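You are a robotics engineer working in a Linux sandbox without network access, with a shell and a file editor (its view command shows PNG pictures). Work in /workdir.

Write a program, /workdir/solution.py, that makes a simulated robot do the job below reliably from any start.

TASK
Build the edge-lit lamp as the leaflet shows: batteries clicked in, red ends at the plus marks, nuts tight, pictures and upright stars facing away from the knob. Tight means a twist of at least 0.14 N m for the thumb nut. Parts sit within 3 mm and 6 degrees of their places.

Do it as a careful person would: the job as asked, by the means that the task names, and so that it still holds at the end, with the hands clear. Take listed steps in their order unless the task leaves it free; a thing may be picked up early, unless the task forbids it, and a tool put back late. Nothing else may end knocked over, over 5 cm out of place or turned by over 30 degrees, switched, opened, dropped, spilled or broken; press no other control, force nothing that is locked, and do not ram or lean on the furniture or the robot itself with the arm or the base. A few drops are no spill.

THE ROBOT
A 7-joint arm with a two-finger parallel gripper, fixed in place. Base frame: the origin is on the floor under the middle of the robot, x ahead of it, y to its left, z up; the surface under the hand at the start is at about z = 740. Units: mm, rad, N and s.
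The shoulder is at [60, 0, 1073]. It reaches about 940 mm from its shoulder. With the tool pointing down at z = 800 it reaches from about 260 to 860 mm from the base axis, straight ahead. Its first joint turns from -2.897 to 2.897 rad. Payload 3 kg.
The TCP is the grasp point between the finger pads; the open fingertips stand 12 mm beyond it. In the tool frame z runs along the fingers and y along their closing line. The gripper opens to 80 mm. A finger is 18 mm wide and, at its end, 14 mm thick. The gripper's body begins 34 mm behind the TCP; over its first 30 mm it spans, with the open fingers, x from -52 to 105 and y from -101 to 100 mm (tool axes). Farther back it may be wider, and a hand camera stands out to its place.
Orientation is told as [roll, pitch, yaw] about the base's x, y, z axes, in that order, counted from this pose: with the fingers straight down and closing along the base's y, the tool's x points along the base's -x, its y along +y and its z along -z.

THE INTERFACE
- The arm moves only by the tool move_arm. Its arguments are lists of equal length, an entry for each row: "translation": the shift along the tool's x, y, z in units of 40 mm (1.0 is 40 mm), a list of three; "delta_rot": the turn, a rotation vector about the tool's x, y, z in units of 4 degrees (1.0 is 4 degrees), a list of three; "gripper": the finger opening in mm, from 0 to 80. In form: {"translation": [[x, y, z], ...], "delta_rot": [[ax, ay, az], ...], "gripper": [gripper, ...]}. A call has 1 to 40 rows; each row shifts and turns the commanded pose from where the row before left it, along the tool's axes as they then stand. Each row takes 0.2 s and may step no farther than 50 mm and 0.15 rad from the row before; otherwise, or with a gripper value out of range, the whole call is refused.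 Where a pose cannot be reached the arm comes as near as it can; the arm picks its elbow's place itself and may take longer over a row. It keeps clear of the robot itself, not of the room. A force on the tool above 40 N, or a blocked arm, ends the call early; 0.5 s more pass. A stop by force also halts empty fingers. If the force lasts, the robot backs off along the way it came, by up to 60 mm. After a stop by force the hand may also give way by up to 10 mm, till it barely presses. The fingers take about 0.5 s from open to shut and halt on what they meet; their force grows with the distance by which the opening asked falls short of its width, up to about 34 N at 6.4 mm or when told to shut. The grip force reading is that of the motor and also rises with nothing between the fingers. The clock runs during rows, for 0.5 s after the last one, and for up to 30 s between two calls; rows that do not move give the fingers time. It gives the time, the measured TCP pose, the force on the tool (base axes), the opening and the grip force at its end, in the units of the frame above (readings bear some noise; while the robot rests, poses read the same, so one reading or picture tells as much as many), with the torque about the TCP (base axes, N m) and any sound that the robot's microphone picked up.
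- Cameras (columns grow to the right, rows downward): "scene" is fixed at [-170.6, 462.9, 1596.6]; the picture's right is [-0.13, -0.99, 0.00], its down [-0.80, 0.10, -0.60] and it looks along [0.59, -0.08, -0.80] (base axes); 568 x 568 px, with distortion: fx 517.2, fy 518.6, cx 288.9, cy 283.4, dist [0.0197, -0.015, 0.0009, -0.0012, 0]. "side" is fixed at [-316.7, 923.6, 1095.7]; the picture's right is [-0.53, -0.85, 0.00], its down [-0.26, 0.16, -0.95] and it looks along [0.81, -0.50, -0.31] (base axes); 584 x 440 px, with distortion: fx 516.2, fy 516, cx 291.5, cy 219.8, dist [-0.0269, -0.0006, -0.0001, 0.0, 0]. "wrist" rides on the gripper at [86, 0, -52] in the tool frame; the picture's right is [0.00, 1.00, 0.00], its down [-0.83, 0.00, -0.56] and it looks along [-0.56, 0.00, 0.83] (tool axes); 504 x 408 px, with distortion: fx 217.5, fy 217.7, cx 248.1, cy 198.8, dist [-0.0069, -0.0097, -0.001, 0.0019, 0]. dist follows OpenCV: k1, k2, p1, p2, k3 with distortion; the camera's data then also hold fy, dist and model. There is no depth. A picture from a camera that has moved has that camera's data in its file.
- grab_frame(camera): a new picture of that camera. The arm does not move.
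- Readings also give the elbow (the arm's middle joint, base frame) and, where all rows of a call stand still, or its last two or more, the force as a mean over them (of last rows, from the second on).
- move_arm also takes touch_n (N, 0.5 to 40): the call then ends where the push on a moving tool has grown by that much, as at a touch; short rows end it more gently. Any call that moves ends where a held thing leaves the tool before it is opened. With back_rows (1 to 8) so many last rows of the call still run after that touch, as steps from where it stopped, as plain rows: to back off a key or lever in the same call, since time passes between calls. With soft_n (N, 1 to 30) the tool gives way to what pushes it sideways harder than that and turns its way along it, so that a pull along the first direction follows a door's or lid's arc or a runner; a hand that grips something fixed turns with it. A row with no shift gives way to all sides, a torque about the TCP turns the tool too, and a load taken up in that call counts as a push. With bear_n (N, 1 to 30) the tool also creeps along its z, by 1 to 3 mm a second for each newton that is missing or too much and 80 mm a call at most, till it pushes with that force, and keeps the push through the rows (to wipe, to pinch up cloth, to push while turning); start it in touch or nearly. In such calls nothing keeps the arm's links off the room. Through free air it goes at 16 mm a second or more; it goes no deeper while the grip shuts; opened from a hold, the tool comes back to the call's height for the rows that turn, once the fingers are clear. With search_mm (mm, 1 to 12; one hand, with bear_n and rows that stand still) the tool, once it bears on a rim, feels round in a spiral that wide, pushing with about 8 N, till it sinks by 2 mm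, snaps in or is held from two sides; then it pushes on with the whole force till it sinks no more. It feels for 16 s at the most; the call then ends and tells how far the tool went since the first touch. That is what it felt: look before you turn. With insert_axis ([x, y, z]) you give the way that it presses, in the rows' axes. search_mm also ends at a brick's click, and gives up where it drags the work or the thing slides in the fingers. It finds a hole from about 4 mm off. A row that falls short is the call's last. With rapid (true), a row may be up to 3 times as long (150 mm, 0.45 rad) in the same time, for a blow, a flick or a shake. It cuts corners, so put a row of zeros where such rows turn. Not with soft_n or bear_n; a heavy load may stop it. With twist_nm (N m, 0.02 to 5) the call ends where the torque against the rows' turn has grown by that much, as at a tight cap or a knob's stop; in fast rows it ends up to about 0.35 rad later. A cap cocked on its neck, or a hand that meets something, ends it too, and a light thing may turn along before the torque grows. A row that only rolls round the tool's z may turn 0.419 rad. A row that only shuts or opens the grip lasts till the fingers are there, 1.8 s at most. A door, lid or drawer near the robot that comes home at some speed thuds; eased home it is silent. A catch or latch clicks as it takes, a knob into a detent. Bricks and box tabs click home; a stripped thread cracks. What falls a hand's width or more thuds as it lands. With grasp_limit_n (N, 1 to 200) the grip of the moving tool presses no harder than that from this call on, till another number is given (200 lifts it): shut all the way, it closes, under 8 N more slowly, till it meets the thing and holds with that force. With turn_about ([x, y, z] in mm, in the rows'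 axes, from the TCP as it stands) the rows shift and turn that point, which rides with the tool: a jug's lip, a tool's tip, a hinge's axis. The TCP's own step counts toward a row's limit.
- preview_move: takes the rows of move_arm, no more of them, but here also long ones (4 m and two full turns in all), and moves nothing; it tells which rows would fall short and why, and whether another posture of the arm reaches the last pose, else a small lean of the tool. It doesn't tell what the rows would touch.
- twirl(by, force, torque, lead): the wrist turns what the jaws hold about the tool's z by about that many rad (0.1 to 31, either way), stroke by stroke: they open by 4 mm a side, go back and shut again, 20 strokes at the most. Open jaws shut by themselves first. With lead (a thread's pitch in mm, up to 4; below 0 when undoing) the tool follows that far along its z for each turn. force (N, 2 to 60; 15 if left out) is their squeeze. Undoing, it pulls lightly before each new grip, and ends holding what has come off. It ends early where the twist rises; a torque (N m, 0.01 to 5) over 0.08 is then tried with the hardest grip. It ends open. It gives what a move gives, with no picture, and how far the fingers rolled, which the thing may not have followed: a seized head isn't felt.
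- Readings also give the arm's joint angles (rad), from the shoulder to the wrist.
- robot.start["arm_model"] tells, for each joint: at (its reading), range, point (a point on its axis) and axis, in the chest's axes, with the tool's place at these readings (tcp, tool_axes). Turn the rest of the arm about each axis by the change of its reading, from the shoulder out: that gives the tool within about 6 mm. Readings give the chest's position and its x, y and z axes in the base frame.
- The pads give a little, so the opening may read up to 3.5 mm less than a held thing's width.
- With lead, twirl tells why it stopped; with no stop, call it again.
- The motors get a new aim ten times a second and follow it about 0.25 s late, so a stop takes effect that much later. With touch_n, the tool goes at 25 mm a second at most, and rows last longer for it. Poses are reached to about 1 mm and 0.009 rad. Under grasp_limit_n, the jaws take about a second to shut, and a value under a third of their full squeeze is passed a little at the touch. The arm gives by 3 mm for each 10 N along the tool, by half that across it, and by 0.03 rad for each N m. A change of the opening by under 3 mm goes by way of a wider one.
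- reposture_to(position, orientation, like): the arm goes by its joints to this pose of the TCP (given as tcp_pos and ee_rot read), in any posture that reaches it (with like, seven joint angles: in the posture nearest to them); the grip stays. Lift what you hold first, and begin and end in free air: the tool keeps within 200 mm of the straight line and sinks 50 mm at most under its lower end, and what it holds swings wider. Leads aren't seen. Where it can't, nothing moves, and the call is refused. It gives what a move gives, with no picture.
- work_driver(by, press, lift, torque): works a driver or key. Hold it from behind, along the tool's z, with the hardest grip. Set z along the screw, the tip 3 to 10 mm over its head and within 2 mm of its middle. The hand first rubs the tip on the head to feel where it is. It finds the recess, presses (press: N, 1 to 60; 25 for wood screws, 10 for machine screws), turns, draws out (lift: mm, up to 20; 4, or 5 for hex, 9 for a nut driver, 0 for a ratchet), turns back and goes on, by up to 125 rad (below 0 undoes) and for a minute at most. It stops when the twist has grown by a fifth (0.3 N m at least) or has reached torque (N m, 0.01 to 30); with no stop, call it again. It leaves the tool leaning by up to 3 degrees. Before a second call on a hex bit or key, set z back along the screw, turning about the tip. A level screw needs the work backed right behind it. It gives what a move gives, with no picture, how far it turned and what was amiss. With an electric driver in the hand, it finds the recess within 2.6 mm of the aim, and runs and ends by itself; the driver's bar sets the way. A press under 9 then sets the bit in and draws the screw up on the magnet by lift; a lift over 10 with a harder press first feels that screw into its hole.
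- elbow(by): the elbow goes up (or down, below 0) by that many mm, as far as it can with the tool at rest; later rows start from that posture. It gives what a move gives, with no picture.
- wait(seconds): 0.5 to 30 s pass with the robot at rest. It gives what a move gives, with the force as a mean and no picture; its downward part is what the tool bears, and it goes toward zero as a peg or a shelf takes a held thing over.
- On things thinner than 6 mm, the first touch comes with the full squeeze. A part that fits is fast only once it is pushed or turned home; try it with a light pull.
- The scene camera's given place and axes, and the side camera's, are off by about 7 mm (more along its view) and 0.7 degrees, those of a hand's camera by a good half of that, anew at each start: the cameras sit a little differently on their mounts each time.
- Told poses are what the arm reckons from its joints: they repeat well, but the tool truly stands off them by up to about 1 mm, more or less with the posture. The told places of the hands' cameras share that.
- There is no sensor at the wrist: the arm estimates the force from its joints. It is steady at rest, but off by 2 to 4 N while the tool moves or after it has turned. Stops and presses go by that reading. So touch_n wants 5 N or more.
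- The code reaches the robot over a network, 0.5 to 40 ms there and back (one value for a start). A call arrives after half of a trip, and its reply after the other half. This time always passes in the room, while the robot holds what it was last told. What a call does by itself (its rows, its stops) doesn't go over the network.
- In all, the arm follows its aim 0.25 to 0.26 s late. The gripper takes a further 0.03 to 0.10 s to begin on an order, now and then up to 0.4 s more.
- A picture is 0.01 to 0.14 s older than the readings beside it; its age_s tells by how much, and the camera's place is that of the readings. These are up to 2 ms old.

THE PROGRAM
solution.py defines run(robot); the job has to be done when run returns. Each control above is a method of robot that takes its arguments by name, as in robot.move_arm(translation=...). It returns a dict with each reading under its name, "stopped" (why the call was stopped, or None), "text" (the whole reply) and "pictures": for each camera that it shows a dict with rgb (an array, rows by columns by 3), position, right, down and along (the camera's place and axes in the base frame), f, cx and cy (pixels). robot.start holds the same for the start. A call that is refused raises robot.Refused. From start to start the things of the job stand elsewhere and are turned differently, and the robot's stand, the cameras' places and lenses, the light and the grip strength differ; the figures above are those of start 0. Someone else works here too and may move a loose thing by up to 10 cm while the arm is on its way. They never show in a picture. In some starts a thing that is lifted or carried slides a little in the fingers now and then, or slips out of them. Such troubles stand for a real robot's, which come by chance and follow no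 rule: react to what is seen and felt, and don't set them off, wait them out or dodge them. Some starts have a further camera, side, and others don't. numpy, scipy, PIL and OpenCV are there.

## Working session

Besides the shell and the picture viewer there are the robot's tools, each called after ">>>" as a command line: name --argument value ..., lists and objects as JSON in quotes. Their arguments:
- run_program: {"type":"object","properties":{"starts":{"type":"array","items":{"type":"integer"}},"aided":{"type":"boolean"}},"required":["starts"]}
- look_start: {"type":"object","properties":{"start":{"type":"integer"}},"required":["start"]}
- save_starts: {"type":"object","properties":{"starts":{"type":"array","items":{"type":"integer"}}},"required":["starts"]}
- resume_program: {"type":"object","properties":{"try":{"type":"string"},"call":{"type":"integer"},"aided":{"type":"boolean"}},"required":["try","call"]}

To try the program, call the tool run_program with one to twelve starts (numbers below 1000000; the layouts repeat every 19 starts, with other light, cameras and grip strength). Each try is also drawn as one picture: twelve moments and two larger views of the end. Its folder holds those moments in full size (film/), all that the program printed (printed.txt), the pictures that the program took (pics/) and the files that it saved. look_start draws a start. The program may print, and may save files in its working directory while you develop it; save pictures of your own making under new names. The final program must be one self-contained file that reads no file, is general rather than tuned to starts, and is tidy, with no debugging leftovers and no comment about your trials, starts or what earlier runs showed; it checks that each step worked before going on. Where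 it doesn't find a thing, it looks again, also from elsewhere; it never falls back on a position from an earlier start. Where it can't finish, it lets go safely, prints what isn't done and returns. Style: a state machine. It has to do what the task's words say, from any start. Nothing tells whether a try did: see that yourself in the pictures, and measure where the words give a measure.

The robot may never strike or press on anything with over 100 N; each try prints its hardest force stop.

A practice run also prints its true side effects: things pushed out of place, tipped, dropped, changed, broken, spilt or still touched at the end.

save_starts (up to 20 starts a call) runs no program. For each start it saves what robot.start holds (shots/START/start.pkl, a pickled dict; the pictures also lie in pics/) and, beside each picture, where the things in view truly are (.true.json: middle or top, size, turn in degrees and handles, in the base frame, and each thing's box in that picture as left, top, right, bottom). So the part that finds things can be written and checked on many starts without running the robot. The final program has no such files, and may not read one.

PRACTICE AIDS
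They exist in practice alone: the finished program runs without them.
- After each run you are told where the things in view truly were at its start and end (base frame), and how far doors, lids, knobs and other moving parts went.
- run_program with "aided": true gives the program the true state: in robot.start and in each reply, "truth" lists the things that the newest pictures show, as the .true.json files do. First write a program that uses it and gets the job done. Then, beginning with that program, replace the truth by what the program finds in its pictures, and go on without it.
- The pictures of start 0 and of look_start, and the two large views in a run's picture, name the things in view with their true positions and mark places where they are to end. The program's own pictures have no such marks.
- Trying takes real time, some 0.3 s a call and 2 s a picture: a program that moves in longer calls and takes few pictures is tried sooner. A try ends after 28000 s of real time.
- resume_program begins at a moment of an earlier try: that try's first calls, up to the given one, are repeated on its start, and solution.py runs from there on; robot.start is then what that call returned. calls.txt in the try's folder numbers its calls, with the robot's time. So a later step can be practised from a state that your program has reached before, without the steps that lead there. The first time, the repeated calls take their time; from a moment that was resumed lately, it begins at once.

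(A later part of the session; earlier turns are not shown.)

```bash
cd /workdir; cat src/e_arm.py src/f_finder.py
```

```text
# ---------------------------------------------------------------------------- the arm

ROW_TIME = 0.2
FULL_STRETCH = 713.0


class Setback(Exception):
    """A step did not work and has to be tried anew."""


class Chain:
    """The arm's seven joints."""

    def __init__(self, start):
        model, chest = start["arm_model"], np.array(start["chest position"])
        self.rest, self.limits = np.array(model["at"]), np.array(model["range"])
        self.points, self.axes = np.array(model["point"]) + chest, unit(np.array(model["axis"]))
        self.tool = shift(*(model["tcp"] + chest))
        self.tool[:3, :3] = np.array(model["tool_axes"]).T
        self.shoulder = self.points[1]
        wrist = apply(inv(self.tool), self.points[5])
        self.wrist_back, self.wrist_aside = -wrist[2], norm(wrist[:2])

    def forward(self, joints):
        """The tool's pose, and a point on each joint's axis with that axis."""
        pose, points, axes = np.eye(4), [], []
        for point, axis, angle in zip(self.points, self.axes, joints - self.rest):
            points.append(apply(pose, point))
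            axes.append(pose[:3, :3] @ axis)
            step = turn(*axis * angle)
            step[:3, 3] = point - step[:3, :3] @ point
            pose = pose @ step
        return pose @ self.tool, np.array(points), np.array(axes)

    def stretch(self, pose):
        """The least distance of the wrist from the shoulder with the tool at this pose."""
        shoulder = apply(inv(pose), self.shoulder)
        return math.hypot(shoulder[2] + self.wrist_back, norm(shoulder[:2]) - self.wrist_aside)

    def bearing(self, point):
        return math.atan2(point[1] - self.shoulder[1], point[0] - self.shoulder[0])

    def distance(self, points):
        return norm(np.asarray(points)[..., :2] - self.shoulder[:2], axis=-1)

    def around(self, bearing, distance, height):
        return np.array([*(self.shoulder[:2] + distance * np.array([math.cos(bearing), math.sin(bearing)])), height])

    def solve(self, pose):
        """Joint angles for a pose with the elbow up, or None."""
        bearing, (low, high) = self.bearing(pose[:3, 3]), self.limits.T
        middle = (low[6] + high[6]) / 2
        joints = np.array([bearing, 0.6, 0, 1.6, 0, 0.9, middle + wrap(bearing - yaw_of(pose) - middle)])
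        for count in range(60):
            now, points, axes = self.forward(joints)
            error = np.r_[(pose - now)[:3, 3] / 300, cv2.Rodrigues(pose[:3, :3] @ now[:3, :3].T)[0].ravel()]
            if count > 12 and norm(error) < 1e-3:
                return joints if (joints > low + 0.1).all() and (joints < high - 0.1).all() else None
            slope = np.vstack([np.cross(axes, now[:3, 3] - points).T / 300, axes.T])
            inverse = slope.T @ inv(slope @ slope.T + 1e-4 * np.eye(6))
            upright = -0.4 * joints * (np.arange(7) == 2) * (count < 12)
            step = inverse @ (error - slope @ upright) + upright
            joints = joints + step * min(1.0, 0.4 / max(np.abs(step).max(), 1e-9))
        return None


class Arm:
    """Moves in terms of poses. The aim is the pose last asked for, the pose is the one measured."""

    def __init__(self, robot):
        self.robot, self.chain = robot, Chain(robot.start)
        self.opening = robot.start["finger_gap"]
        self._read(robot.start)

    def _read(self, reply, aim=None):
        roll, pitch, yaw = reply["ee_rot"]
        self.pose = shift(*reply["tcp_pos"]) @ turn(z=yaw) @ turn(y=pitch) @ turn(x=roll) @ FINGERS_DOWN
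        self.gap, self.joints = reply["finger_gap"], np.array(reply["joint angles"])
        self.stopped, self.heard = reply["stopped"], str(reply.get("heard"))
        self.aim = self.pose if aim is None or self.stopped else aim
        return not self.stopped

    def _rows(self, poses, **options):
        for first in range(0, len(poses), 40):
            batch = poses[first:first + 40]
            rows = np.array([offset(a, b) for a, b in zip([self.aim, *batch], batch)])
            reply = self.robot.move_arm(translation=(rows[:, :3] / 40).tolist(),
                                        delta_rot=(np.degrees(rows[:, 3:]) / 4).tolist(),
                                        gripper=[float(np.clip(self.opening, 0, 80))] * len(rows), **options)
            if not self._read(reply, batch[-1]):
                return False
        return True

    def move(self, *goals, speed=150.0, rest=0, **options):
        """Goes through the poses in straight lines; false if the move was stopped."""
        poses = []
        for start, goal in zip([self.aim, *goals], goals):
            way = offset(start, goal)
            count = max(1, math.ceil(norm(way[:3]) / (speed * ROW_TIME)), math.ceil(norm(way[3:]) / 0.12))
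            poses += [start @ nudge(way * (i + 1) / count) for i in range(count)]
        return self._rows(poses + poses[-1:] * rest, **options)

    def feel(self, step, speed=9.0, touch_n=8.0):
        """Shifts the tool until it touches something; true if it went all the way."""
        start, way = self.aim, unit(step)
        if self.move(shift(*step) @ start, speed=speed, touch_n=touch_n):
            return True
        if norm(offset(start, self.pose)[3:]) < 0.02:
            self.aim = shift(*way * ((self.pose - start)[:3, 3] @ way)) @ start
        return False

    def swing(self, goal, joints):
        """Goes to a pose by the joints."""
        upright = goal @ FINGERS_DOWN
        angles = [math.atan2(upright[2, 1], upright[2, 2]), -math.asin(upright[2, 0]),
                  math.atan2(upright[1, 0], upright[0, 0])]
        return self._read(self.robot.reposture_to(position=goal[:3, 3].tolist(), orientation=angles,
                                                  like=joints.tolist()), goal)

    def grip(self, opening, force=200.0):
        self.opening = opening
        self._rows([self.aim] * 2, grasp_limit_n=force)

    def twirl(self, **options):
        self._read(self.robot.twirl(**options))
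        self.opening = self.gap

    def picture(self, camera):
        return self.robot.grab_frame(camera=camera)["pictures"][camera]


# ---------------------------------------------------------------------------- finding and measuring

RESTING = np.array([10, 10, 0.7, 0.004, 0.004, 0.15])


def ring(x, y, z, radius, count=8):
    angles = np.arange(count) * 2 * math.pi / count
    return np.c_[x + radius * np.cos(angles), y + radius * np.sin(angles), np.full(count, z)]


def frame(x, y, z):
    """Points along the four sides of a rectangle."""
    steps = np.array([-0.7, 0, 0.7])
    return np.vstack([lattice((-x, x), steps * y, z), lattice(steps * x, (-y, y), z)])


class Look:
    """How a thing looks from afar: groups of points with the shade that each group should show."""

    def __init__(self, marks, yaws, step=3.0):
        self.marks, self.yaws, self.step = marks, np.asarray(yaws, float), step

    def matches(self, view, height, within, most):
        """The best few level poses at a height, each with a score up to 1."""
        shade, (anchor, *_) = self.marks[0]
        rows, columns = np.nonzero((view.likeness(shade) > 0.5) & view.clear)
        seeds = view.ground(np.c_[columns, rows], height + anchor[2])
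        seeds = np.unique(np.round(seeds[within(seeds), :2] / self.step), axis=0) * self.step
        seeds = seeds[::len(seeds) // 4000 + 1]
        yaws = np.tile(self.yaws, len(seeds))
        spots = np.repeat(in_plan(seeds), len(self.yaws)) - np.exp(1j * yaws) * complex(*anchor[:2])
        scores = np.ones(len(spots))
        for shade, points in self.marks:
            plan = spots[:, None] + np.exp(1j * yaws)[:, None] * in_plan(points)
            heights = np.broadcast_to(height + points[:, 2], plan.shape)
            share = view.probe(shade, np.stack([plan.real, plan.imag, heights], -1)).mean(1)
            keep = share > 0.45
            spots, yaws, scores = spots[keep], yaws[keep], (scores * share ** (1 / len(self.marks)))[keep]
        found = []
        while len(spots) and len(found) < most:
            best = scores.argmax()
            near = np.abs(spots - spots[best]) < 16
            alike = near & (scores > scores[best] - 0.02) & (np.abs(wrap(yaws - yaws[best])) < 0.6)
            spot, yaw = spots[alike].mean(), yaws[best] + wrap(yaws[alike] - yaws[best]).mean()
            found.append((scores[best], flat(spot.real, spot.imag, height, yaw)))
            spots, yaws, scores = spots[~near], yaws[~near], scores[~near]
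        return found


def turns(count, whole=2 * math.pi):
    return np.arange(count) * whole / count


def bar_look(tone):
    return Look([(tone, lattice((-55, 55), (-5, 5), 16)), (tone, lattice(np.arange(-44, 45, 11), (-5, 5), 16)),
                 ("not " + tone, lattice((-69, 69), 0, 12)), ("not " + tone, lattice((-40, 0, 40), (-20, 20), 8)),
                 ("pale", lattice((-70, -35, 0, 35, 70), (-28, 28), 0))],
                turns(48, math.pi))


def rack_look():
    def slot(name, xs, zs):
        return lattice(xs, RACK_SLOTS[name], zs)

    return Look([
        ("pink", slot("pink pane", (24, 0, 45), (88, 78))), ("green", slot("green pane", range(-50, 51, 20), (40, 50))),
        ("blue", slot("blue pane", range(-45, 31, 15), (118, 136))),
        ("not green", slot("green pane", (-66, 66), (40, 52))), ("not blue", slot("blue pane", (-66, 66), (105, 115))),
        ("not blue", slot("blue pane", (-30, 0), 162)),
        ("print", np.vstack([slot("left panel", (-62, 0, 62), 26), slot("right panel", (-62, 0, 62), 26),
                             slot("long panel", (-88, 0, 88), 26)])),
    ], turns(90), 4.0)


BASE_LOOK = Look([(tone + " dot", lattice((-74, 74), ROWS[tone], 0)) for tone in ("pink", "green", "blue")]
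                 + [("black", lattice((-96, 96), (-74, 74), (15, 30))),
                    ("pale", np.vstack([lattice((-74, 74), (-26, 2), 0), lattice((-92, 92), (-30, 10), 0)]))], turns(120))
DECK_LOOK = Look([("black", np.vstack([(*KNOB, 26), ring(*KNOB, 26, 9, 3)])), ("wood", lattice((-45, 45), 52, 5)),
                  ("wood", frame(106, 81, 5)), ("not wood", frame(122, 97, 5)),
                  ("black", lattice((-45, 0, 45), list(ROWS.values()), 5))], turns(90))
BATTERY_LOOK = Look([("red", lattice((17, 20), 0, 2)), ("navy", lattice((-20, -12, -4, 5), 0, 2)),
                     ("not navy", np.vstack([lattice((-12, 0), (-14, 14), 0), (-33, 0, 0)])),
                     ("not red", np.vstack([lattice(18, (-14, 14), 0), (32, 0, 0), (0, 0, 2)]))], turns(36), 2.0)
NUT_LOOK = Look([("brass", np.vstack([(0, 0, 12), ring(0, 0, 12, 7)])), ("not brass", ring(0, 0, 9, 19))], [0], 2.0)
MAT_LOOK = Look([("grey", np.vstack([(0, 0, 3), frame(26, 37, 3)])), ("pale", frame(39, 50, 0))], turns(36, math.pi))


def measure(body, views, others, sigma=RESTING, reaches=(6, 3, 2), pivot=None):
    """Fits a body's pose to the edges in the views; sigma holds about the pivot, by default the body's origin.

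    Gives the pose, the share of the outline that was seen where it belongs, and the fit's uncertainty.
    A seventh unknown takes up the blur that makes a whole outline look fatter or thinner.
    """
    pivot = body.pose if pivot is None else pivot
    rest, change = inv(pivot) @ body.pose, np.zeros(7)
    cameras = [inv(view.pose) @ pivot for view in views]
    for reach in reaches:
        edges = [Edges(view, body.at(pivot @ nudge(change[:6]) @ rest), others, reach) for view in views]
        if sum(len(found.points) for found in edges) < 8:
            return body.pose, 0.0, sigma

        def misfit(seven):
            pose = nudge(seven[:6]) @ rest
            return np.concatenate([found.misfit(camera @ pose) for found, camera in zip(edges, cameras)]) + seven[6]

        change, doubt = least_squares(misfit, np.r_[sigma, 0.15], change)
    share = (np.abs(misfit(change)) < 0.8).sum() / sum(found.expected for found in edges)
    return pivot @ nudge(change[:6]) @ rest, share, doubt[:6]


def track(body, view, others, sigma=RESTING):
    """Measures a body that may have shifted by some mm since it was last seen; gives its pose and share."""
    best = measure(body, [view], others, sigma)
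    for x, y, yaw in ((0, 0, 0), (0, 4, 0), (0, -4, 0), (4, 0, 0), (-4, 0, 0), (0, 0, 0.04), (0, 0, -0.04)):
        if best[1] > 0.8:
            break
        again = measure(body.at(body.pose @ flat(x, y, 0, yaw)), [view], others, sigma, (12, 6, 3, 2))
        best = again if again[1] > best[1] + 0.05 else best
    return best[:2]
```

```bash
cd /workdir; cat src/g_kinds.py src/h_bench.py src/i_worker.py
```

```text
# ---------------------------------------------------------------------------- grips and steps

HALF_TURN = turn(z=math.pi)
SIDES = (0.0, math.pi)
SKEWS = (0.0, 0.3, -0.3, 0.6, -0.6)


class Grip:
    """The tool's pose on a part as it holds, and as it picks; only a direct grip can fit the part."""

    def __init__(self, cost, width, hold, skew=0.0, direct=True):
        self.cost, self.width, self.hold, self.direct = cost, width, hold, direct
        self.pick = shift(*hold[:3, 3]) @ turn(z=skew) @ shift(*-hold[:3, 3]) @ hold
        self.span = width / math.cos(skew) + 19 * abs(math.tan(skew))


def reaching_down(x, y, tips, yaw, lean):
    """A tool pose whose lowest fingertip corner is at a height."""
    return hand_at((x, y, tips + FINGERTIP * math.cos(lean) + 9.5 * abs(math.sin(lean))), yaw, lean)


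def bar_grips():
    return [Grip(abs(x) / 60 + 2 * abs(lean) + 8 * abs(skew), 14, reaching_down(x, 0, 4 + 3 * (abs(x) > 30), yaw, lean), skew)
            for x, yaw, lean, skew in product((0, -14, 14, -28, 28, -48, 48), SIDES, (0, 0.2, -0.2, -0.4, -0.62), SKEWS)]


def battery_grips():
    """A battery is held only with the pads well down its sides. Gripped askew, it turns into line."""
    grips = []
    for x, yaw, lean, skew in product((0, -6, 6, -16, 16), SIDES, (0, 0.2, -0.2, -0.4, -0.6), SKEWS):
        hold = reaching_down(x, 0, -7.3, yaw, lean)
        grips.append(Grip(abs(x) / 10 + 2 * abs(lean) + 3 * abs(skew), 14, hold, skew, direct=abs(x) < 10))
    return grips + [Grip(1 + abs(lean), 48, reaching_down(0, 0, -6, yaw + math.pi / 2, lean), direct=False)
                    for yaw, lean in product(SIDES, (0, -0.2, -0.4, -0.55, -0.68))]


def panel_grips(length):
    grips = []
    for x, yaw, lean in product(np.linspace(-1, 1, 9) * (length / 2 - 20), SIDES, (0, 0.15, 0.3, 0.45, -0.2, -0.4)):
        pose = reaching_down(x, 0, 21 - 6 * abs(lean), yaw, lean)
        end = apply(inv(pose), lattice(math.copysign(length / 2, pose[0, 0]), 0, (0, 33)))
        seen = apply(inv(MOUNT), end)
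        hidden = (np.abs(seen[:, 1]) > 0.8 * seen[:, 2]).any()
        grips.append(Grip(abs(x) / 80 + abs(lean) + 2 * hidden, 4, pose))
    return grips


def pane_grips(tone):
    corners = np.array(PANE_TOPS[tone], float)
    spots = np.vstack([corners, (corners[1:] + corners[:-1]) / 2])
    spots += 10 * unit((0, corners[:, 1].mean() - 40) - spots)
    return [Grip(abs(x) / 60 + abs(lean), 4, hand_at((x, 0, z), yaw, lean))
            for (x, z), yaw, lean in product(spots, SIDES, (0, 0.3, 0.55, 0.75, -0.3, -0.55, -0.75, -0.95, -1.15))]


def deck_grips():
    return [Grip(2 * abs(lean) + 1 - math.cos(yaw + math.pi / 2), 28, reaching_down(*KNOB, DECK_THICKNESS + 2, yaw, lean))
            for yaw, lean in product(turns(24), (0, -0.2, -0.35, -0.5, -0.65))]


def nut_grips():
    return [Grip(3 * abs(lean), 21, reaching_down(0, 0, 3, yaw, lean), direct=lean == 0)
            for yaw, lean in product(turns(12), (0, -0.25, -0.45, -0.65))]


def post_grips():
    return [Grip(2 * abs(lean), 20, reaching_down(math.copysign(100, x), math.copysign(75, y), 13, yaw, lean))
            for (x, y), yaw, lean in product(STUDS, turns(4), (0, -0.25))]


def pushes(y, tips, gap, leans):
    """Places for the fingers side by side across a thing's y, leaning along it."""
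    return [Grip(abs(lean - leans[0]), gap, reaching_down(0, y, tips, side * math.pi / 2, side * lean))
            for side, lean in product((1, -1), leans)]


BEHIND_GREEN_PANE = [grip for y, tips in product((62, 67), (48, 58)) for grip in pushes(y, tips, 30, (0.2, 0.35, 0.5))]
BEFORE_RACK_STEP = pushes(6, 15, 50, (0.0, 0.15, 0.3))
BEYOND_DECK_SLOT = pushes(ROWS["green"] + 3, DECK_THICKNESS - 3, 0, (0.65,))[1:]


class Kind(Body):
    """A kind of part. It lies with its origin at rest above the table, and goes in by depth, one of its ends first."""

    def __init__(self, name, solids, grips, depth, flips, ends=(), look=None, rest=0.0, count=1):
        super().__init__(name, solids)
        self.grips, self.depth, self.flips = sorted(grips, key=lambda grip: grip.cost), depth, flips
        self.ends, self.look, self.rest, self.count = ends, look, rest, count


def make_kinds():
    def ends(length):
        return lattice(span(0, length / 2), 0, 0)

    one_way, either_way = [np.eye(4)], [np.eye(4), HALF_TURN]
    kinds = [
        Kind("battery", battery_solids(), battery_grips(), 8, one_way, (), BATTERY_LOOK, 7.0, len(CLIPS)),
        Kind("deck", deck_solids(), deck_grips(), STUD_TOP - POST_HEIGHT, one_way, np.c_[STUDS, np.zeros(4)],
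             DECK_LOOK, BATTEN_HEIGHT),
        Kind("nut", nut_solids(), nut_grips(), STUD_TOP - DECK_TOP, [turn(z=a) for a in turns(8)], (), NUT_LOOK,
             count=len(STUDS)),
    ]
    for tone in ROWS:
        kinds.append(Kind(f"{tone} bar", bar_solids(tone), bar_grips(), 5.8, either_way, ends(120), bar_look(tone)))
        kinds.append(Kind(f"{tone} pane", pane_solids(tone), pane_grips(tone), DECK_TOP - GROOVE_FLOOR, one_way, ends(116)))
    for name, (length, tone) in PANELS.items():
        kinds.append(Kind(name, panel_solids(length, tone), panel_grips(length), POST_HEIGHT,
                          one_way if name == "star panel" else either_way, ends(length)))
    return {kind.name: kind for kind in kinds}


# The leaflet's steps: a kind of part and its pose in the lamp. The middle bar goes first to leave the fingers room.
STEPS = (
    [(f"{tone} bar", shift(y=ROWS[tone])) for tone in ("pink", "blue", "green")]
    + [("battery", shift(x, CLIP_ROW, CLIP_HEIGHT)) for x in CLIPS]
    + [("long panel", shift(y=77)), ("left panel", flat(-102, 0, 0, math.pi / 2)),
       ("right panel", flat(102, 0, 0, math.pi / 2)), ("star panel", shift(y=-77)), ("deck", shift(z=POST_HEIGHT))]
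    + [("nut", shift(x, y, DECK_TOP)) for x, y in STUDS]
    + [(f"{tone} pane", shift(0, ROWS[tone], GROOVE_FLOOR)) for tone in ("blue", "pink", "green")]
)


# ---------------------------------------------------------------------------- the bench

# The leaflet leans back from beyond this distance from the shoulder.
BACK_LIMIT, BACK_SLOPE = 865.0, 0.5
FARTHEST_PART = 930.0


class Bench:
    """What is known about the things on the table."""

    def __init__(self, chain):
        self.chain, self.kinds = chain, make_kinds()
        self.table = 740.0
        self.base, self.rack = Kind("base", base_solids(), post_grips(), 0, ()), Body("rack", rack_solids())
        self.mat = Body("mat", mat_solids())
        self.battens = Body("battens", [box((-80, 80), (-96, 96), (-BATTEN_HEIGHT, 0), "unknown")])
        self.loose, self.fitted = [self.kinds[name].at(None) for name in RACK_SLOTS], {}

    def bodies(self, *without):
        everything = [self.base, self.rack, self.mat, self.battens, *self.loose, *self.fitted.values()]
        return [body for body in everything if body.pose is not None and not any(body is other for other in without)]

    def cloud(self, *without):
        return np.vstack([np.zeros((0, 3))] + [apply(body.pose, body.points) for body in self.bodies(*without)])

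    def named(self, name):
        return [part for part in self.loose if part.name == name]

    def racked(self):
        return [part for part in self.loose if part.name in RACK_SLOTS]

    def missing(self, name):
        fitted = sum(part.name == name for part in self.fitted.values())
        return self.kinds[name].count - fitted - len(self.named(name))

    def lamp(self):
        """What shows of the lamp from above: its deck once that is on, and its base until then."""
        return next((part for part in self.fitted.values() if part.name == "deck"), self.base)

    def move_lamp(self, pose):
        """Shifts and turns the whole lamp so that what shows of it comes to a pose."""
        shown = self.lamp().pose
        change = flat(*pose[:2, 3], shown[2, 3], yaw_of(pose)) @ inv(shown)
        for body in (self.base, *self.fitted.values()):
            body.pose = change @ body.pose

    def move_rack(self, pose):
        self.rack.pose = pose
        for part in self.racked():
            part.pose = pose @ shift(y=RACK_SLOTS[part.name])

    def filled_rack(self):
        """The rack and what stands in it, as one body."""
        solids = [solid.placed(shift(y=RACK_SLOTS[part.name])) for part in self.racked() for solid in part.solids]
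        return Body("rack", self.rack.solids + solids, self.rack.pose)

    def search(self, body, look, height, views, most=1, near=None, least=0.6):
        """Poses at which the views show a body, the surest first."""
        def within(points):
            return (self.chain.distance(points) < FARTHEST_PART if near is None
                    else norm(points[:, :2] - near[:2], axis=1) < 130 + np.abs(body.corners).max())

        found, poses = [], []
        others = [other for other in self.bodies(*self.racked() * (body.name == "rack")) if other.name != body.name]
        for view in views:
            for score, pose in look.matches(view, height, within, most + 1):
                pose, share, doubt = measure(body.at(pose), [view], others)
                if share > least:
                    found.append((score * share - 0.1 * norm(doubt[:2]), pose))
        for _, pose in sorted(found, key=lambda match: -match[0]):
            if all(norm((pose - other)[:2, 3]) > 16 for other in poses):
                poses.append(pose)
        return poses[:most]

    def find_parts(self, views, only_missing=False):
        """Renews the list of loose parts as far as the views show the table."""
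        for kind in self.kinds.values():
            wanted = self.missing(kind.name) + len(self.named(kind.name))
            if kind.look is None or wanted <= 0 or only_missing and not self.missing(kind.name):
                continue
            fitted = [part.pose for part in self.fitted.values() if part.name == kind.name]
            poses = [pose for pose in self.search(kind, kind.look, self.table + kind.rest, views, kind.count + 1)
                     if all(norm((pose - other)[:2, 3]) > 35 for other in fitted)]
            unseen = [part.pose for part in self.named(kind.name)
                      if not any(view.shows(view.project(apply(part.pose, part.corners))).all() for view in views)
                      and all(norm((part.pose - pose)[:2, 3]) > 16 for pose in poses)]
            self.loose = [part for part in self.loose if part.name != kind.name]
            self.loose += [kind.at(pose) for pose in (poses + unseen)[:wanted]]
            if kind.name == "deck" and poses and self.battens.pose is None:
                self.battens.pose = poses[0]

    def overreach(self, points):
        """How far the points stand out into where the leaflet may be."""
        return (self.chain.distance(points) - BACK_SLOPE * (points[:, 2] - self.table)).max() - BACK_LIMIT

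    def hand_points(self, tool, gap, held=None):
        points = [apply(tool, fingers(round(gap)).corners), apply(tool, PALM.corners)]
        return np.vstack(points + ([apply(tool @ held.pose, held.corners)] if held else []))

    def room(self, tool, gap, cloud):
        """The clearance of the fingers, and that of the rest of the hand."""
        return (fingers(round(gap)).at(tool).distance(cloud),
                min(PALM.at(tool).distance(cloud), apply(tool, PALM.corners)[:, 2].min() - self.table))

    def arm_room(self, joints, cloud):
        tool, points, _ = self.chain.forward(joints)
        hub = apply(tool, (0, 0, -self.chain.wrist_back))
        centres = [points[5], (points[5] + hub) / 2, *(points[5] + (points[3] - points[5]) * k for k in (0.2, 0.4))]
        tall = cloud[cloud[:, 2] > min(centre[2] for centre in centres) - 65 - FAR]
        return min(norm(tall - centre, axis=1).min(initial=65 + FAR) for centre in centres) - 65


# ---------------------------------------------------------------------------- moving and looking

TRAVEL_HEIGHTS = (62, 80, 105, 135, 175, 215)
SAFE_DESCENT = 55.0


class Worker:
    """The arm at the bench: it travels clear of what is known, and looks."""

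    def __init__(self, robot):
        self.arm = Arm(robot)
        self.chain = self.arm.chain
        self.bench = Bench(self.chain)
        self.mount = MOUNT
        self.held, self.held_gap = None, 0.0

    def picture(self):
        return View(self.arm.picture("wrist"), self.arm.pose[:3, 3], self.arm.gap, self.mount)

    def go(self, *goals, **options):
        self.arm.move(*goals, **options)
        self._check()

    def _check(self):
        if self.held and self.arm.gap < self.held_gap - 2.5:
            name, self.held = self.held.name, None
            raise Setback(f"the {name} slipped out of the fingers")
        if self.arm.stopped:
            raise Setback(f"a move was {self.arm.stopped}")

    def _aloft(self, pose, height):
        """The way from a pose up to a height, and in from the leaflet."""
        bench, gap = self.bench, self.arm.opening
        high = raised(pose, max(0.0, bench.table + height - bench.hand_points(pose, gap, self.held)[:, 2].min()))
        back = max(0.0, bench.overreach(bench.hand_points(high, gap, self.held)))
        bearing = self.chain.bearing(high[:3, 3])
        return [high, shift(-back * math.cos(bearing), -back * math.sin(bearing)) @ high]

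    def _way_room(self, start, end, cloud):
        room = FAR
        for joints in np.linspace(start, end, 3 + int(np.abs(end - start).max() / 0.07)):
            tool = self.chain.forward(joints)[0]
            points = self.bench.hand_points(tool, self.arm.opening, self.held)
            room = min(room, *self.bench.room(tool, self.arm.opening, cloud), self.bench.arm_room(joints, cloud),
                       25 - self.bench.overreach(points), points[:, 2].min() - self.bench.table - 35,
                       self.held.at(tool @ self.held.pose).distance(cloud) if self.held else FAR)
        return room

    def travel(self, goal):
        """Goes up as far as needed, across by the joints, and down to a pose."""
        cloud, ways = self.bench.cloud(), []
        for height in TRAVEL_HEIGHTS:
            out, back = self._aloft(self.arm.aim, height), self._aloft(goal, height)
            start, end = self.chain.solve(out[1]), self.chain.solve(back[1])
            if end is not None:
                room = self._way_room(self.arm.joints if start is None else start, end, cloud)
                ways.append((min(room, 14), -height, out, back, end))
                if room >= 14:
                    break
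        if not ways:
            raise Setback("a place is out of reach")
        _, _, out, back, end = max(ways, key=lambda way: way[:2])
        out = [pose for pose, before in zip(out, [self.arm.aim, *out]) if norm((pose - before)[:3, 3]) > 2]
        if out:
            self.go(*out)
        self.arm.swing(back[1], end)
        self._check()
        if norm((back[0] - back[1])[:3, 3]) > 2:
            self.go(back[0], speed=80)
        self.go(goal, rest=1, speed=SAFE_DESCENT)

    def view_of(self, point, side=0.0, distance=260.0):
        """A picture of a point from well above it, from the robot's side or another."""
        for yaw, lean in product(self.chain.bearing(point) + side + np.array([0, 0.5, -0.5]), (-0.3, -0.1, 0.1, 0.3)):
            tool = hand_at((0, 0, 0), yaw, lean)
            tool[:3, 3] = point - apply(tool @ MOUNT, (0, -0.2 * distance, distance))
            tool = raised(tool, max(0.0, self.bench.table + 175 - tool[2, 3]))
            if self.chain.stretch(tool) < FULL_STRETCH - 10 and self.chain.solve(tool) is not None:
                self.travel(tool)
                return self.picture()
        raise Setback("there is no place to look from")

    def sweep(self, bearings, distance):
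        """Pictures of the table from high above."""
        views, self.arm.opening = [], 0.0
        for bearing in sorted(bearings, reverse=self.chain.bearing(self.arm.pose[:3, 3]) > np.mean(bearings)):
            self.travel(hand_at(self.chain.around(bearing, distance, self.bench.table + 320), bearing, -0.22))
            views.append(self.picture())
        return views

    def _outline_of_base(self, view):
        """The base's edges in one view, wherever in it the base shows."""
        base = self.bench.base
        for pose in self.bench.search(base, BASE_LOOK, base.pose[2, 3], [view], near=base.pose[:3, 3]):
            pose, share, _ = measure(base.at(pose), [view], [], np.array([5, 5, 5, 0.01, 0.01, 0.02]), (3, 2))
            if share > 0.75:
                return Edges(view, base.at(pose), [], 2)
        raise Setback("the base was not seen from above")

    def _fit_mount(self, outlines, height_doubt):
        base = self.bench.base

        def misfit(twelve):
            mount, pose = MOUNT @ nudge(twelve[:6]), base.pose @ nudge(twelve[6:])
            return np.concatenate([edges.misfit(inv(edges.view.tool @ mount) @ pose) for edges in outlines])

        sigma = np.array([4, 4, 4, 0.007, 0.007, 0.007, 10, 10, height_doubt, 0.002, 0.002, 0.1])
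        change, _ = least_squares(misfit, sigma, rounds=10)
        if np.percentile(np.abs(misfit(change)), 80) > 1.0:
            raise Setback("the base did not show alike from all sides")
        self.mount, base.pose = MOUNT @ nudge(change[:6]), base.pose @ nudge(change[6:])

    def calibrate(self):
        """Finds the camera's true place on the tool by turning over the base, and the table's height by touch."""
        bench, arm, outlines = self.bench, self.arm, []
        middle = bench.base.pose[:3, 3]
        bearing = self.chain.bearing(middle)
        above = self.chain.around(bearing, min(730.0, self.chain.distance(middle)), bench.table + 125)
        for yaw in (-0.5, 0.0, 0.5, 1.0):
            self.travel(hand_at(above, bearing + yaw * math.pi))
            outlines.append(self._outline_of_base(self.picture()))
        self._fit_mount(outlines, 15.0)
        spot = min(apply(bench.base.pose, lattice((-15, 15), (-50, 10), FINGERTIP)), key=self.chain.distance)
        arm.opening = 0.0
        self.go(hand_at(spot + 30 * UP, bearing + math.pi), hand_at(spot + 9 * UP, bearing + math.pi), rest=2, speed=SAFE_DESCENT)
        if arm.feel(-18 * UP):
            raise Setback("the base plate was not felt")
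        bench.base.pose[2, 3] = arm.pose[2, 3] - FINGERTIP - 0.2
        bench.table = bench.base.pose[2, 3] - PLATE_HEIGHT
        self.go(raised(arm.aim, 10))
        self._fit_mount(outlines, 0.1)
```

```bash
cd /workdir; cat src/j_planner.py src/k_handler.py
```

```text
# ---------------------------------------------------------------------------- choosing grips

HOVER = 45.0


class Plan:
    """A part, the grip to take it with, and the pose that it is to get."""

    def __init__(self, part, grip, opening, goal, cost):
        self.part, self.grip, self.opening, self.goal, self.cost = part, grip, opening, goal, cost


def strain(bench, tool, gap, cloud, least, leeway=35.0):
    """How awkward it is to come straight down to a tool pose; infinite where that can't be done."""
    chain, poses = bench.chain, [raised(tool, height) for height in (0, 12, 28, HOVER)]
    slack = FULL_STRETCH - max(map(chain.stretch, poses))
    if slack < 0 or bench.overreach(bench.hand_points(tool, gap)) > leeway:
        return math.inf
    near = cloud[norm(cloud - tool[:3, 3], axis=1) < 330]
    finger_room, palm_room = np.min([bench.room(pose, gap, near) for pose in poses], 0)
    joints = chain.solve(tool) if finger_room > least and palm_room > 2 else None
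    arm_room = -1 if joints is None else bench.arm_room(joints, cloud)
    if arm_room < 0:
        return math.inf
    return sum(2 * max(0.0, 1 - room / ample) ** 2
               for room, ample in ((finger_room, 3), (palm_room, 12), (arm_room, 20), (slack, 12)))


def pick_strain(bench, part, grip, cloud):
    """The strain of a pick, and the opening to come down with."""
    tool, points = part.pose @ grip.pick, apply(part.pose, part.points)
    if PALM.at(tool).distance(points) < 4:
        return math.inf, None
    for spare, extra in ((14, 0.0), (9, 0.3), (5, 1.0)):
        cost = strain(bench, tool, grip.span + spare, cloud, 0.8, max(35.0, bench.overreach(points)))
        if cost < math.inf:
            return cost + extra, grip.span + spare
    return math.inf, None


def best_plan(bench, parts, goals, direct=True):
    """The easiest way to bring one of the parts to one of the goals, or None."""
    best = None
    for part in parts:
        cloud = bench.cloud(part, *[bench.battens] * (part.name == "deck"))
        for grip in part.grips:
            if best and grip.cost >= best.cost - 0.1:
                break
            cost, opening = pick_strain(bench, part, grip, cloud) if grip.direct or not direct else (math.inf, None)
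            for goal in goals:
                if grip.cost + cost < (best.cost - 0.1 if best else math.inf):
                    total = grip.cost + cost + strain(bench, goal @ grip.hold, grip.width, cloud, -1.5)
                    if total < (best.cost if best else math.inf):
                        best = Plan(part, grip, opening, goal, total)
    return best


def best_push(bench, body, grips):
    """The easiest of the places from which the fingers can push a body."""
    cloud = bench.cloud(body, bench.battens) if body.name == "deck" else bench.cloud()
    costs = [grip.cost + strain(bench, body.pose @ grip.hold, grip.width, cloud, 1.5) for grip in grips]
    if min(costs) == math.inf:
        raise Setback(f"the {body.name} can't be reached")
    return grips[np.argmin(costs)]


# ---------------------------------------------------------------------------- choosing places

CELL = 5.0
STUD_REACH = 788.0
TWIRL_RADIUS, TWIRL_HEIGHT = 120.0, 95.0


class Floor:
    """A plan of the table, with the cells that show something other than the table or a known thing."""

    def __init__(self, bench, views):
        self.bench = bench
        self.corner = in_plan(bench.base.pose[:3, 3]) - (700 + 700j)
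        steps = np.arange(0, 1400, CELL)
        self.spots = self.corner + steps + 1j * steps[:, None]
        points = np.stack([self.spots.real, self.spots.imag, np.full(self.spots.shape, bench.table)], -1)
        bare = np.max([view.probe("table", points, unseen=0.0) for view in views], 0) > 0.5
        self.strange = np.zeros(bare.shape, np.uint8)
        strange = ~bare & (self.clearance(bench.bodies()) > 25)
        self.strange = cv2.morphologyEx(strange.astype(np.uint8), cv2.MORPH_OPEN, np.ones((2, 2), np.uint8))

    def _cells(self, spots):
        cells = (spots - self.corner) / CELL
        return np.clip(np.rint(np.stack([cells.real, cells.imag], -1)), 0, len(self.spots) - 1).astype(np.int32)

    def clearance(self, bodies):
        """Each cell's distance from the bodies and from anything strange."""
        taken = self.strange.copy()
        for body in bodies:
            cv2.fillConvexPoly(taken, cv2.convexHull(self._cells(in_plan(apply(body.pose, body.corners)))), 1)
        return CELL * cv2.distanceTransform(1 - taken, cv2.DIST_L2, 5)

    def read(self, plan, spots):
        cells = self._cells(spots)
        return plan[cells[..., 1], cells[..., 0]]

    def margins(self, spots, yaws):
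        """For places of the base: by how much the hand can reach all studs and twirl there clear of the panes."""
        bench = self.bench
        studs = spots[:, None] + np.exp(1j * yaws)[:, None] * in_plan(STUDS)
        cloud = bench.cloud()
        tall = in_plan(cloud[cloud[:, 2] > bench.table + TWIRL_HEIGHT])
        room = np.full(studs.shape, np.inf)
        for spot in np.unique(np.round(tall / 4)) * 4:
            room = np.minimum(room, np.abs(studs - spot))
        return np.minimum(STUD_REACH - np.abs(studs - in_plan(bench.chain.shoulder)), room - TWIRL_RADIUS).min(1)

    def base_is_placed(self):
        pose = self.bench.base.pose
        return self.margins(in_plan([pose[:3, 3]]), np.array([yaw_of(pose)]))[0] >= 0

    def base_way(self):
        """Poses along which the base can slide to a good place, and the loose parts that are in its way."""
        bench, start = self.bench, self.bench.base.pose
        moves = lattice(np.arange(-240, 241, 10), np.arange(-240, 241, 10), np.arange(-0.8, 0.81, 0.1))
        origin, heading = in_plan(start[:3, 3]), yaw_of(start)
        margins = self.margins(origin + in_plan(moves), heading + moves[:, 2])
        moves, margins = moves[margins > 7], margins[margins > 7]
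        shares = np.linspace(0, 1, 7)
        spots = origin + in_plan(moves)[:, None] * shares
        headings = np.exp(1j * (heading + moves[:, 2:] * shares))
        small = [part for part in bench.loose if part.look and part.name != "deck"]
        outline = in_plan(np.vstack([lattice((-110, 110), np.linspace(-85, 85, 10), 0),
                                     lattice(np.linspace(-110, 110, 12), (-85, 85), 0)]))
        rooms = self.read(self.clearance(bench.bodies(bench.base, *small)),
                          spots[..., None] + headings[..., None] * outline).min(2)
        blocks = np.zeros((len(small), len(moves)), bool)
        for row, part in zip(blocks, small):
            local = (in_plan(apply(part.pose, part.points[::12])) - spots[..., None]) / headings[..., None]
            apart = np.maximum(np.abs(local.real) - 110, np.abs(local.imag) - 85).min(2)
            row[:] = (apart[:, 1:].min(1) < np.minimum(8, apart[:, 0])) | (apart[:, -1] < 22)
        costs = (np.abs(in_plan(moves)) / 100 + 1.5 * np.abs(moves[:, 2]) + blocks.sum(0) - np.minimum(margins, 25) / 40
                 - np.minimum(rooms[:, -1], 25) / 20 + np.where(rooms.min(1) < np.minimum(10, rooms[:, 0]), np.inf, 0))
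        if not np.isfinite(costs).any():
            raise Setback("there is no place within reach for the base")
        best = costs.argmin()
        way = [flat(spot.real, spot.imag, start[2, 3], np.angle(way)) for spot, way in zip(spots[best], headings[best])]
        return way, [part for part, row in zip(small, blocks) if row[best]]

    def parking(self, part, shunned=()):
        """Poses for a part on bare table within easy reach, clear of the base at the shunned poses too."""
        bench = self.bench
        plan = self.clearance(bench.bodies(part) + [bench.base.at(pose) for pose in shunned])
        tall = self.clearance([bench.base.at(pose) for pose in (bench.base.pose, *shunned)] + [bench.rack])
        distances = np.abs(self.spots - in_plan(bench.chain.shoulder))
        spots = self.spots[(distances > 400) & (distances < 740) & (plan > 20)]
        ease = (np.minimum(self.read(tall, spots), 70) / 4 - np.abs(spots - in_plan(bench.base.pose[:3, 3])) / 60)
        poses = []
        for yaw in turns(4, math.pi):
            outline = spots[:, None] + np.exp(1j * yaw) * in_plan(part.points[::12])
            room = self.read(plan, outline).min(1, initial=np.inf)
            if len(spots) and room.max() > 15:
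                spot = spots[np.argmax(np.minimum(room, 35) + ease - 100 * (room <= 15))]
                poses += [flat(spot.real, spot.imag, bench.table + part.rest, yaw + side) for side in SIDES]
        return poses


# ---------------------------------------------------------------------------- handling parts

STANDING = np.array([5, 5, 0.3, 0.001, 0.001, 0.04])
FIRMLY_HELD = np.array([2.0, 0.25, 0.6, 0.004, 0.01, 0.004])
SLID = np.array([6.0, 0.25, 6.0, 0.004, 0.2, 0.004])
SEATED = np.array([0.6, 0.6, 4.0, 0.01, 0.04, 0.005])
THREAD_LENGTH, THREAD_PITCH, NUT_TORQUE = 4.7, 0.8, 0.22


class Handler(Worker):
    """Takes parts up and puts them into their places."""

    def sight(self, body, view):
        """Renews a body's pose, or that of what it stands in; false if the view doesn't show it there."""
        bench = self.bench
        if body is bench.rack or body.name in RACK_SLOTS:
            pose, share = track(bench.filled_rack(), view, bench.bodies(bench.rack, *bench.racked()), STANDING)
            note(' rack', six(bench.rack.pose, pose), round(share, 2))
            if share > 0.6:
                bench.move_rack(flat(*pose[:2, 3], bench.table + RACK_FLOOR, yaw_of(pose)))
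        elif body is bench.base:
            held = [self.held.at(view.tool @ self.held.pose)] if self.held else []
            pose, share = track(bench.lamp(), view, bench.bodies(bench.lamp()) + held, STANDING)
            note(' lamp', six(bench.lamp().pose, pose), round(share, 2))
            if share > 0.6:
                bench.move_lamp(pose)
        else:
            pose, share = track(body, view, bench.bodies(body))
            note(' part', six(body.pose, pose), round(share, 2))
            if share > 0.6:
                body.pose = flat(*pose[:3, 3], yaw_of(body.pose if body.name == "nut" else pose))
        return share > 0.6

    def look_at_lamp(self):
        """Finds the lamp anew from above, and gives the picture."""
        bench = self.bench
        for side, distance in ((0.0, 230.0), (0.9, 300.0), (-0.9, 300.0)):
            lamp = bench.lamp()
            view = self.view_of(lamp.pose[:3, 3] + 30 * UP, side, distance)
            if self.sight(bench.base, view):
                return view
            look = BASE_LOOK if lamp is bench.base else DECK_LOOK
            for pose in bench.search(lamp, look, lamp.pose[2, 3], [view], near=lamp.pose[:3, 3]):
                bench.move_lamp(pose)
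                return view
        raise Setback("the lamp was not found")

    def look_at_rack(self):
        bench = self.bench
        view = self.view_of(bench.rack.pose[:3, 3] + 50 * UP, distance=300.0)
        if not self.sight(bench.rack, view):
            raise Setback("the rack is not where it was")

    def sight_held(self, view):
        """Measures how the part sits in the fingers; it may have slid."""
        held, others = self.held.at(view.tool @ self.held.pose), self.bench.bodies()
        pose, share, _ = measure(held, [view], others, FIRMLY_HELD, (6, 3, 2), view.tool)
        note(' held', six(view.tool, pose @ inv(self.held.pose)), round(share, 2))
        if share < 0.85:
            slid, slid_share, _ = measure(held, [view], others, SLID, (16, 10, 6, 3, 2), view.tool)
            note(' slid', six(view.tool, slid @ inv(self.held.pose)), round(slid_share, 2))
            pose = slid if slid_share > max(0.6, share + 0.2) else pose
        self.held.pose = inv(view.tool) @ pose

    def come_down(self, body, grip, opening):
        """Brings the open fingers down to their place at a body, after a close look; gives that place."""
        arm, tool = self.arm, body.pose @ grip.pick
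        tops = [apply(part.pose, part.corners)[:, 2].max() for part in self.bench.racked()
                if body is self.bench.rack or body.name in RACK_SLOTS]
        hover = raised(tool, max(HOVER, max(tops, default=0) + 20 - tool[2, 3]))
        self.travel(hover)
        if not self.sight(body, self.picture()):
            raise Setback(f"the {body.name} is not where it was")
        tool, arm.opening = body.pose @ grip.pick, opening
        self.go(raised(tool, hover[2, 3] - tool[2, 3]), raised(tool, 22), speed=SAFE_DESCENT, rest=1)
        if not arm.feel(-22 * UP, speed=18) and arm.pose[2, 3] > tool[2, 3] + 4:
            arm.feel((tool[2, 3] - arm.aim[2, 3]) * UP)
            if arm.pose[2, 3] > tool[2, 3] + 4:
                raise Setback(f"the fingers met something on the way down to the {body.name}")
        return tool

    def grasp(self, plan):
        tool = self.come_down(plan.part, plan.grip, plan.opening)
        self.arm.grip(0)
        if not max(1.5, plan.grip.width - 4) < self.arm.gap < plan.grip.width + 1.5:
            raise Setback(f"the {plan.part.name} was not gripped")
        return tool

    def take(self, plan):
        arm, tool = self.arm, self.grasp(plan)
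        self.held = plan.part.at(shift(*offset(arm.pose, tool)[:3] * [1, 0, 1]) @ inv(plan.grip.hold))
        self.held_gap = arm.gap
        self.bench.loose.remove(plan.part)
        self.go(raised(arm.aim, 35), speed=40)

    def slide_base(self, plan, way):
        self.grasp(plan)
        hold = inv(self.bench.base.pose) @ self.arm.aim
        self.go(*[pose @ hold for pose in way[1:]], speed=30, rest=1)
        self.bench.move_lamp(way[-1])
        self.let_go()

    def push(self, body, grips, distance):
        """Pushes a body along its own y with the sides of the fingers."""
        grip = best_push(self.bench, body, grips)
        self.come_down(body, grip, grip.width)
        way = body.pose[:3, 1] * np.sign(distance)
        if body is self.bench.rack:
            self.arm.feel(way * self._free_way(body, way), speed=25, touch_n=15)
        self.go(shift(*way * abs(distance)) @ self.arm.aim, speed=25, rest=1)
        self.go(shift(*3 * UP - 3 * way) @ self.arm.aim, raised(self.arm.aim, 40), speed=50)
        return shift(*way * abs(distance)) @ body.pose

    def _free_way(self, body, way):
        """How far the fingers can go before they meet the rack or what stands in it."""
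        rack, hand = self.bench.filled_rack(), apply(self.arm.pose, fingers(round(self.arm.gap)).points)
        return next((step for step in range(1, 25) if rack.distance(hand + step * way) < 0.5), 25)

    def _tool_for(self, seat):
        return self.bench.base.pose @ seat @ inv(self.held.pose)

    def align(self, seat):
        """Brings the held part over its seat in the lamp, by what the camera shows of both."""
        height = self.held.depth + 9
        self.travel(raised(self._tool_for(seat), height))
        for _ in range(3):
            view = self.picture()
            if not self.sight(self.bench.base, view):
                raise Setback("the lamp is not where it was")
            self.sight_held(view)
            hover = raised(self._tool_for(seat), height)
            if norm(offset(self.arm.aim, hover) * [1, 1, 1, 100, 100, 100]) < 2.5:
                return
            self.go(hover, rest=1, speed=50)

    def _roomy_side(self, seat):
        """A small shift that keeps the fingers off a close neighbour on the way down."""
        tool, cloud = self._tool_for(seat), self.bench.cloud()
        sides = [side * tool[:3, 1] for side in (0, -0.9, 0.9)]
        return max(sides, key=lambda side: min(2.5, self.bench.room(shift(*side) @ tool, self.arm.gap, cloud)[0]))

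    def _end_first(self, seat):
        """Tool poses that sway the held part's far end into its opening, and then its near end."""
        part, tool = self.held, inv(self.held.pose)
        lead = max(part.ends, key=lambda end: norm(end - tool[:3, 3]))
        along, length = unit(lead), 2 * norm(lead)
        across, swing = np.cross(UP, along), 1.6 + 0.008 * tool[2, 3]
        slide = 0.0 if part.name == "deck" else 1 + 0.005 * tool[2, 3]

        def pose(height, tilt, inward, aside=0.0, veer=0.0):
            spot = lead + (part.depth + height) * UP - inward * slide * along + aside * across
            return (self.bench.base.pose @ seat @ shift(*spot) @ turn(*(tilt * across + veer * UP) / length)
                    @ shift(*-lead) @ tool)

        sway, side = swing * np.array([1, 1, 0, -1, -1, 0] * 4), shift(*self._roomy_side(seat))
        return ([side @ pose(height, 5, 2) for height in (8, 8, 6, 4, 2.5, 2.5)]
                + [pose(height, 5, 2, aside=aside) for height, aside in zip(np.linspace(2.5, -3.5, len(sway)), sway)]
                + [pose(-3.5, 5, -0.8)] * 2
                + [pose(-3.5, tilt, -0.8, veer=veer) for tilt, veer in zip(np.linspace(5, 0, len(sway)), sway)]
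                + [pose(-3.5, 0, 0)] * 2)

    def _circling(self, seat):
        """Tool poses that circle the held nut down onto its stud."""
        tool, heights = self._tool_for(seat), self.held.depth + np.linspace(2, -2.5, 24)
        return [shift(1.3 * math.cos(k), 1.3 * math.sin(k), height) @ tool for k, height in enumerate(heights)] + [
            raised(tool, heights[-1])]

    def lower(self, seat):
        """Lowers the held part into its seat; false if it stopped short or didn't click."""
        arm, tool, name = self.arm, self._tool_for(seat), self.held.name
        if name == "battery":
            self.go(raised(tool, self.held.depth + 5), speed=40, rest=1)
            arm.feel(-(self.held.depth + 9) * UP, touch_n=24)
            note(' short', round(arm.pose[2, 3] - tool[2, 3], 1), arm.heard)
            return "snap" in arm.heard
        self.go(*(self._circling(seat) if name == "nut" else self._end_first(seat)), speed=40)
        note(' entered', six(arm.aim, arm.pose))
        bottom = tool[2, 3] + (THREAD_LENGTH if name == "nut" else 0)
        for _ in range(2):
            arm.feel((bottom - 2.5 - arm.aim[2, 3]) * UP)
            note(' short', round(arm.pose[2, 3] - bottom, 1))
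            if arm.pose[2, 3] < bottom + 1.8:
                return True
        return False

    def tighten(self):
        """Turns the nut between the fingers until its twist holds; false if it never does."""
        self.held = None
        for _ in range(4):
            self.arm.twirl(by=31, force=15, torque=NUT_TORQUE, lead=THREAD_PITCH)
            if self.arm.stopped:
                return True
        return False

    def put_down(self, goal):
        """Sets the held part on the table."""
        part = self.held
        self.travel(raised(goal @ inv(part.pose), 16))
        self.arm.feel(-19 * UP, speed=12, touch_n=6)
        self.let_go()
        self.bench.loose.append(part.at(goal))

    def let_go(self):
        arm, cloud = self.arm, self.bench.cloud(self.bench.base if self.held is None else None)
        self.held = None
        arm.grip(next((arm.gap + spare for spare in (12, 8, 5)
                       if self.bench.room(arm.pose, arm.gap + spare, cloud)[0] > 1), arm.gap + 3.2))
        self.go(raised(arm.aim, 30), speed=50)

    def shows_seated(self, part, view):
        pose, share, _ = measure(part, [view], self.bench.bodies(part), SEATED, (4, 2))
        note(' SEATED', part.name, six(part.pose, pose), round(share, 2))
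        return share > 0.45 and abs(pose[2, 3] - part.pose[2, 3]) < 4.5
```

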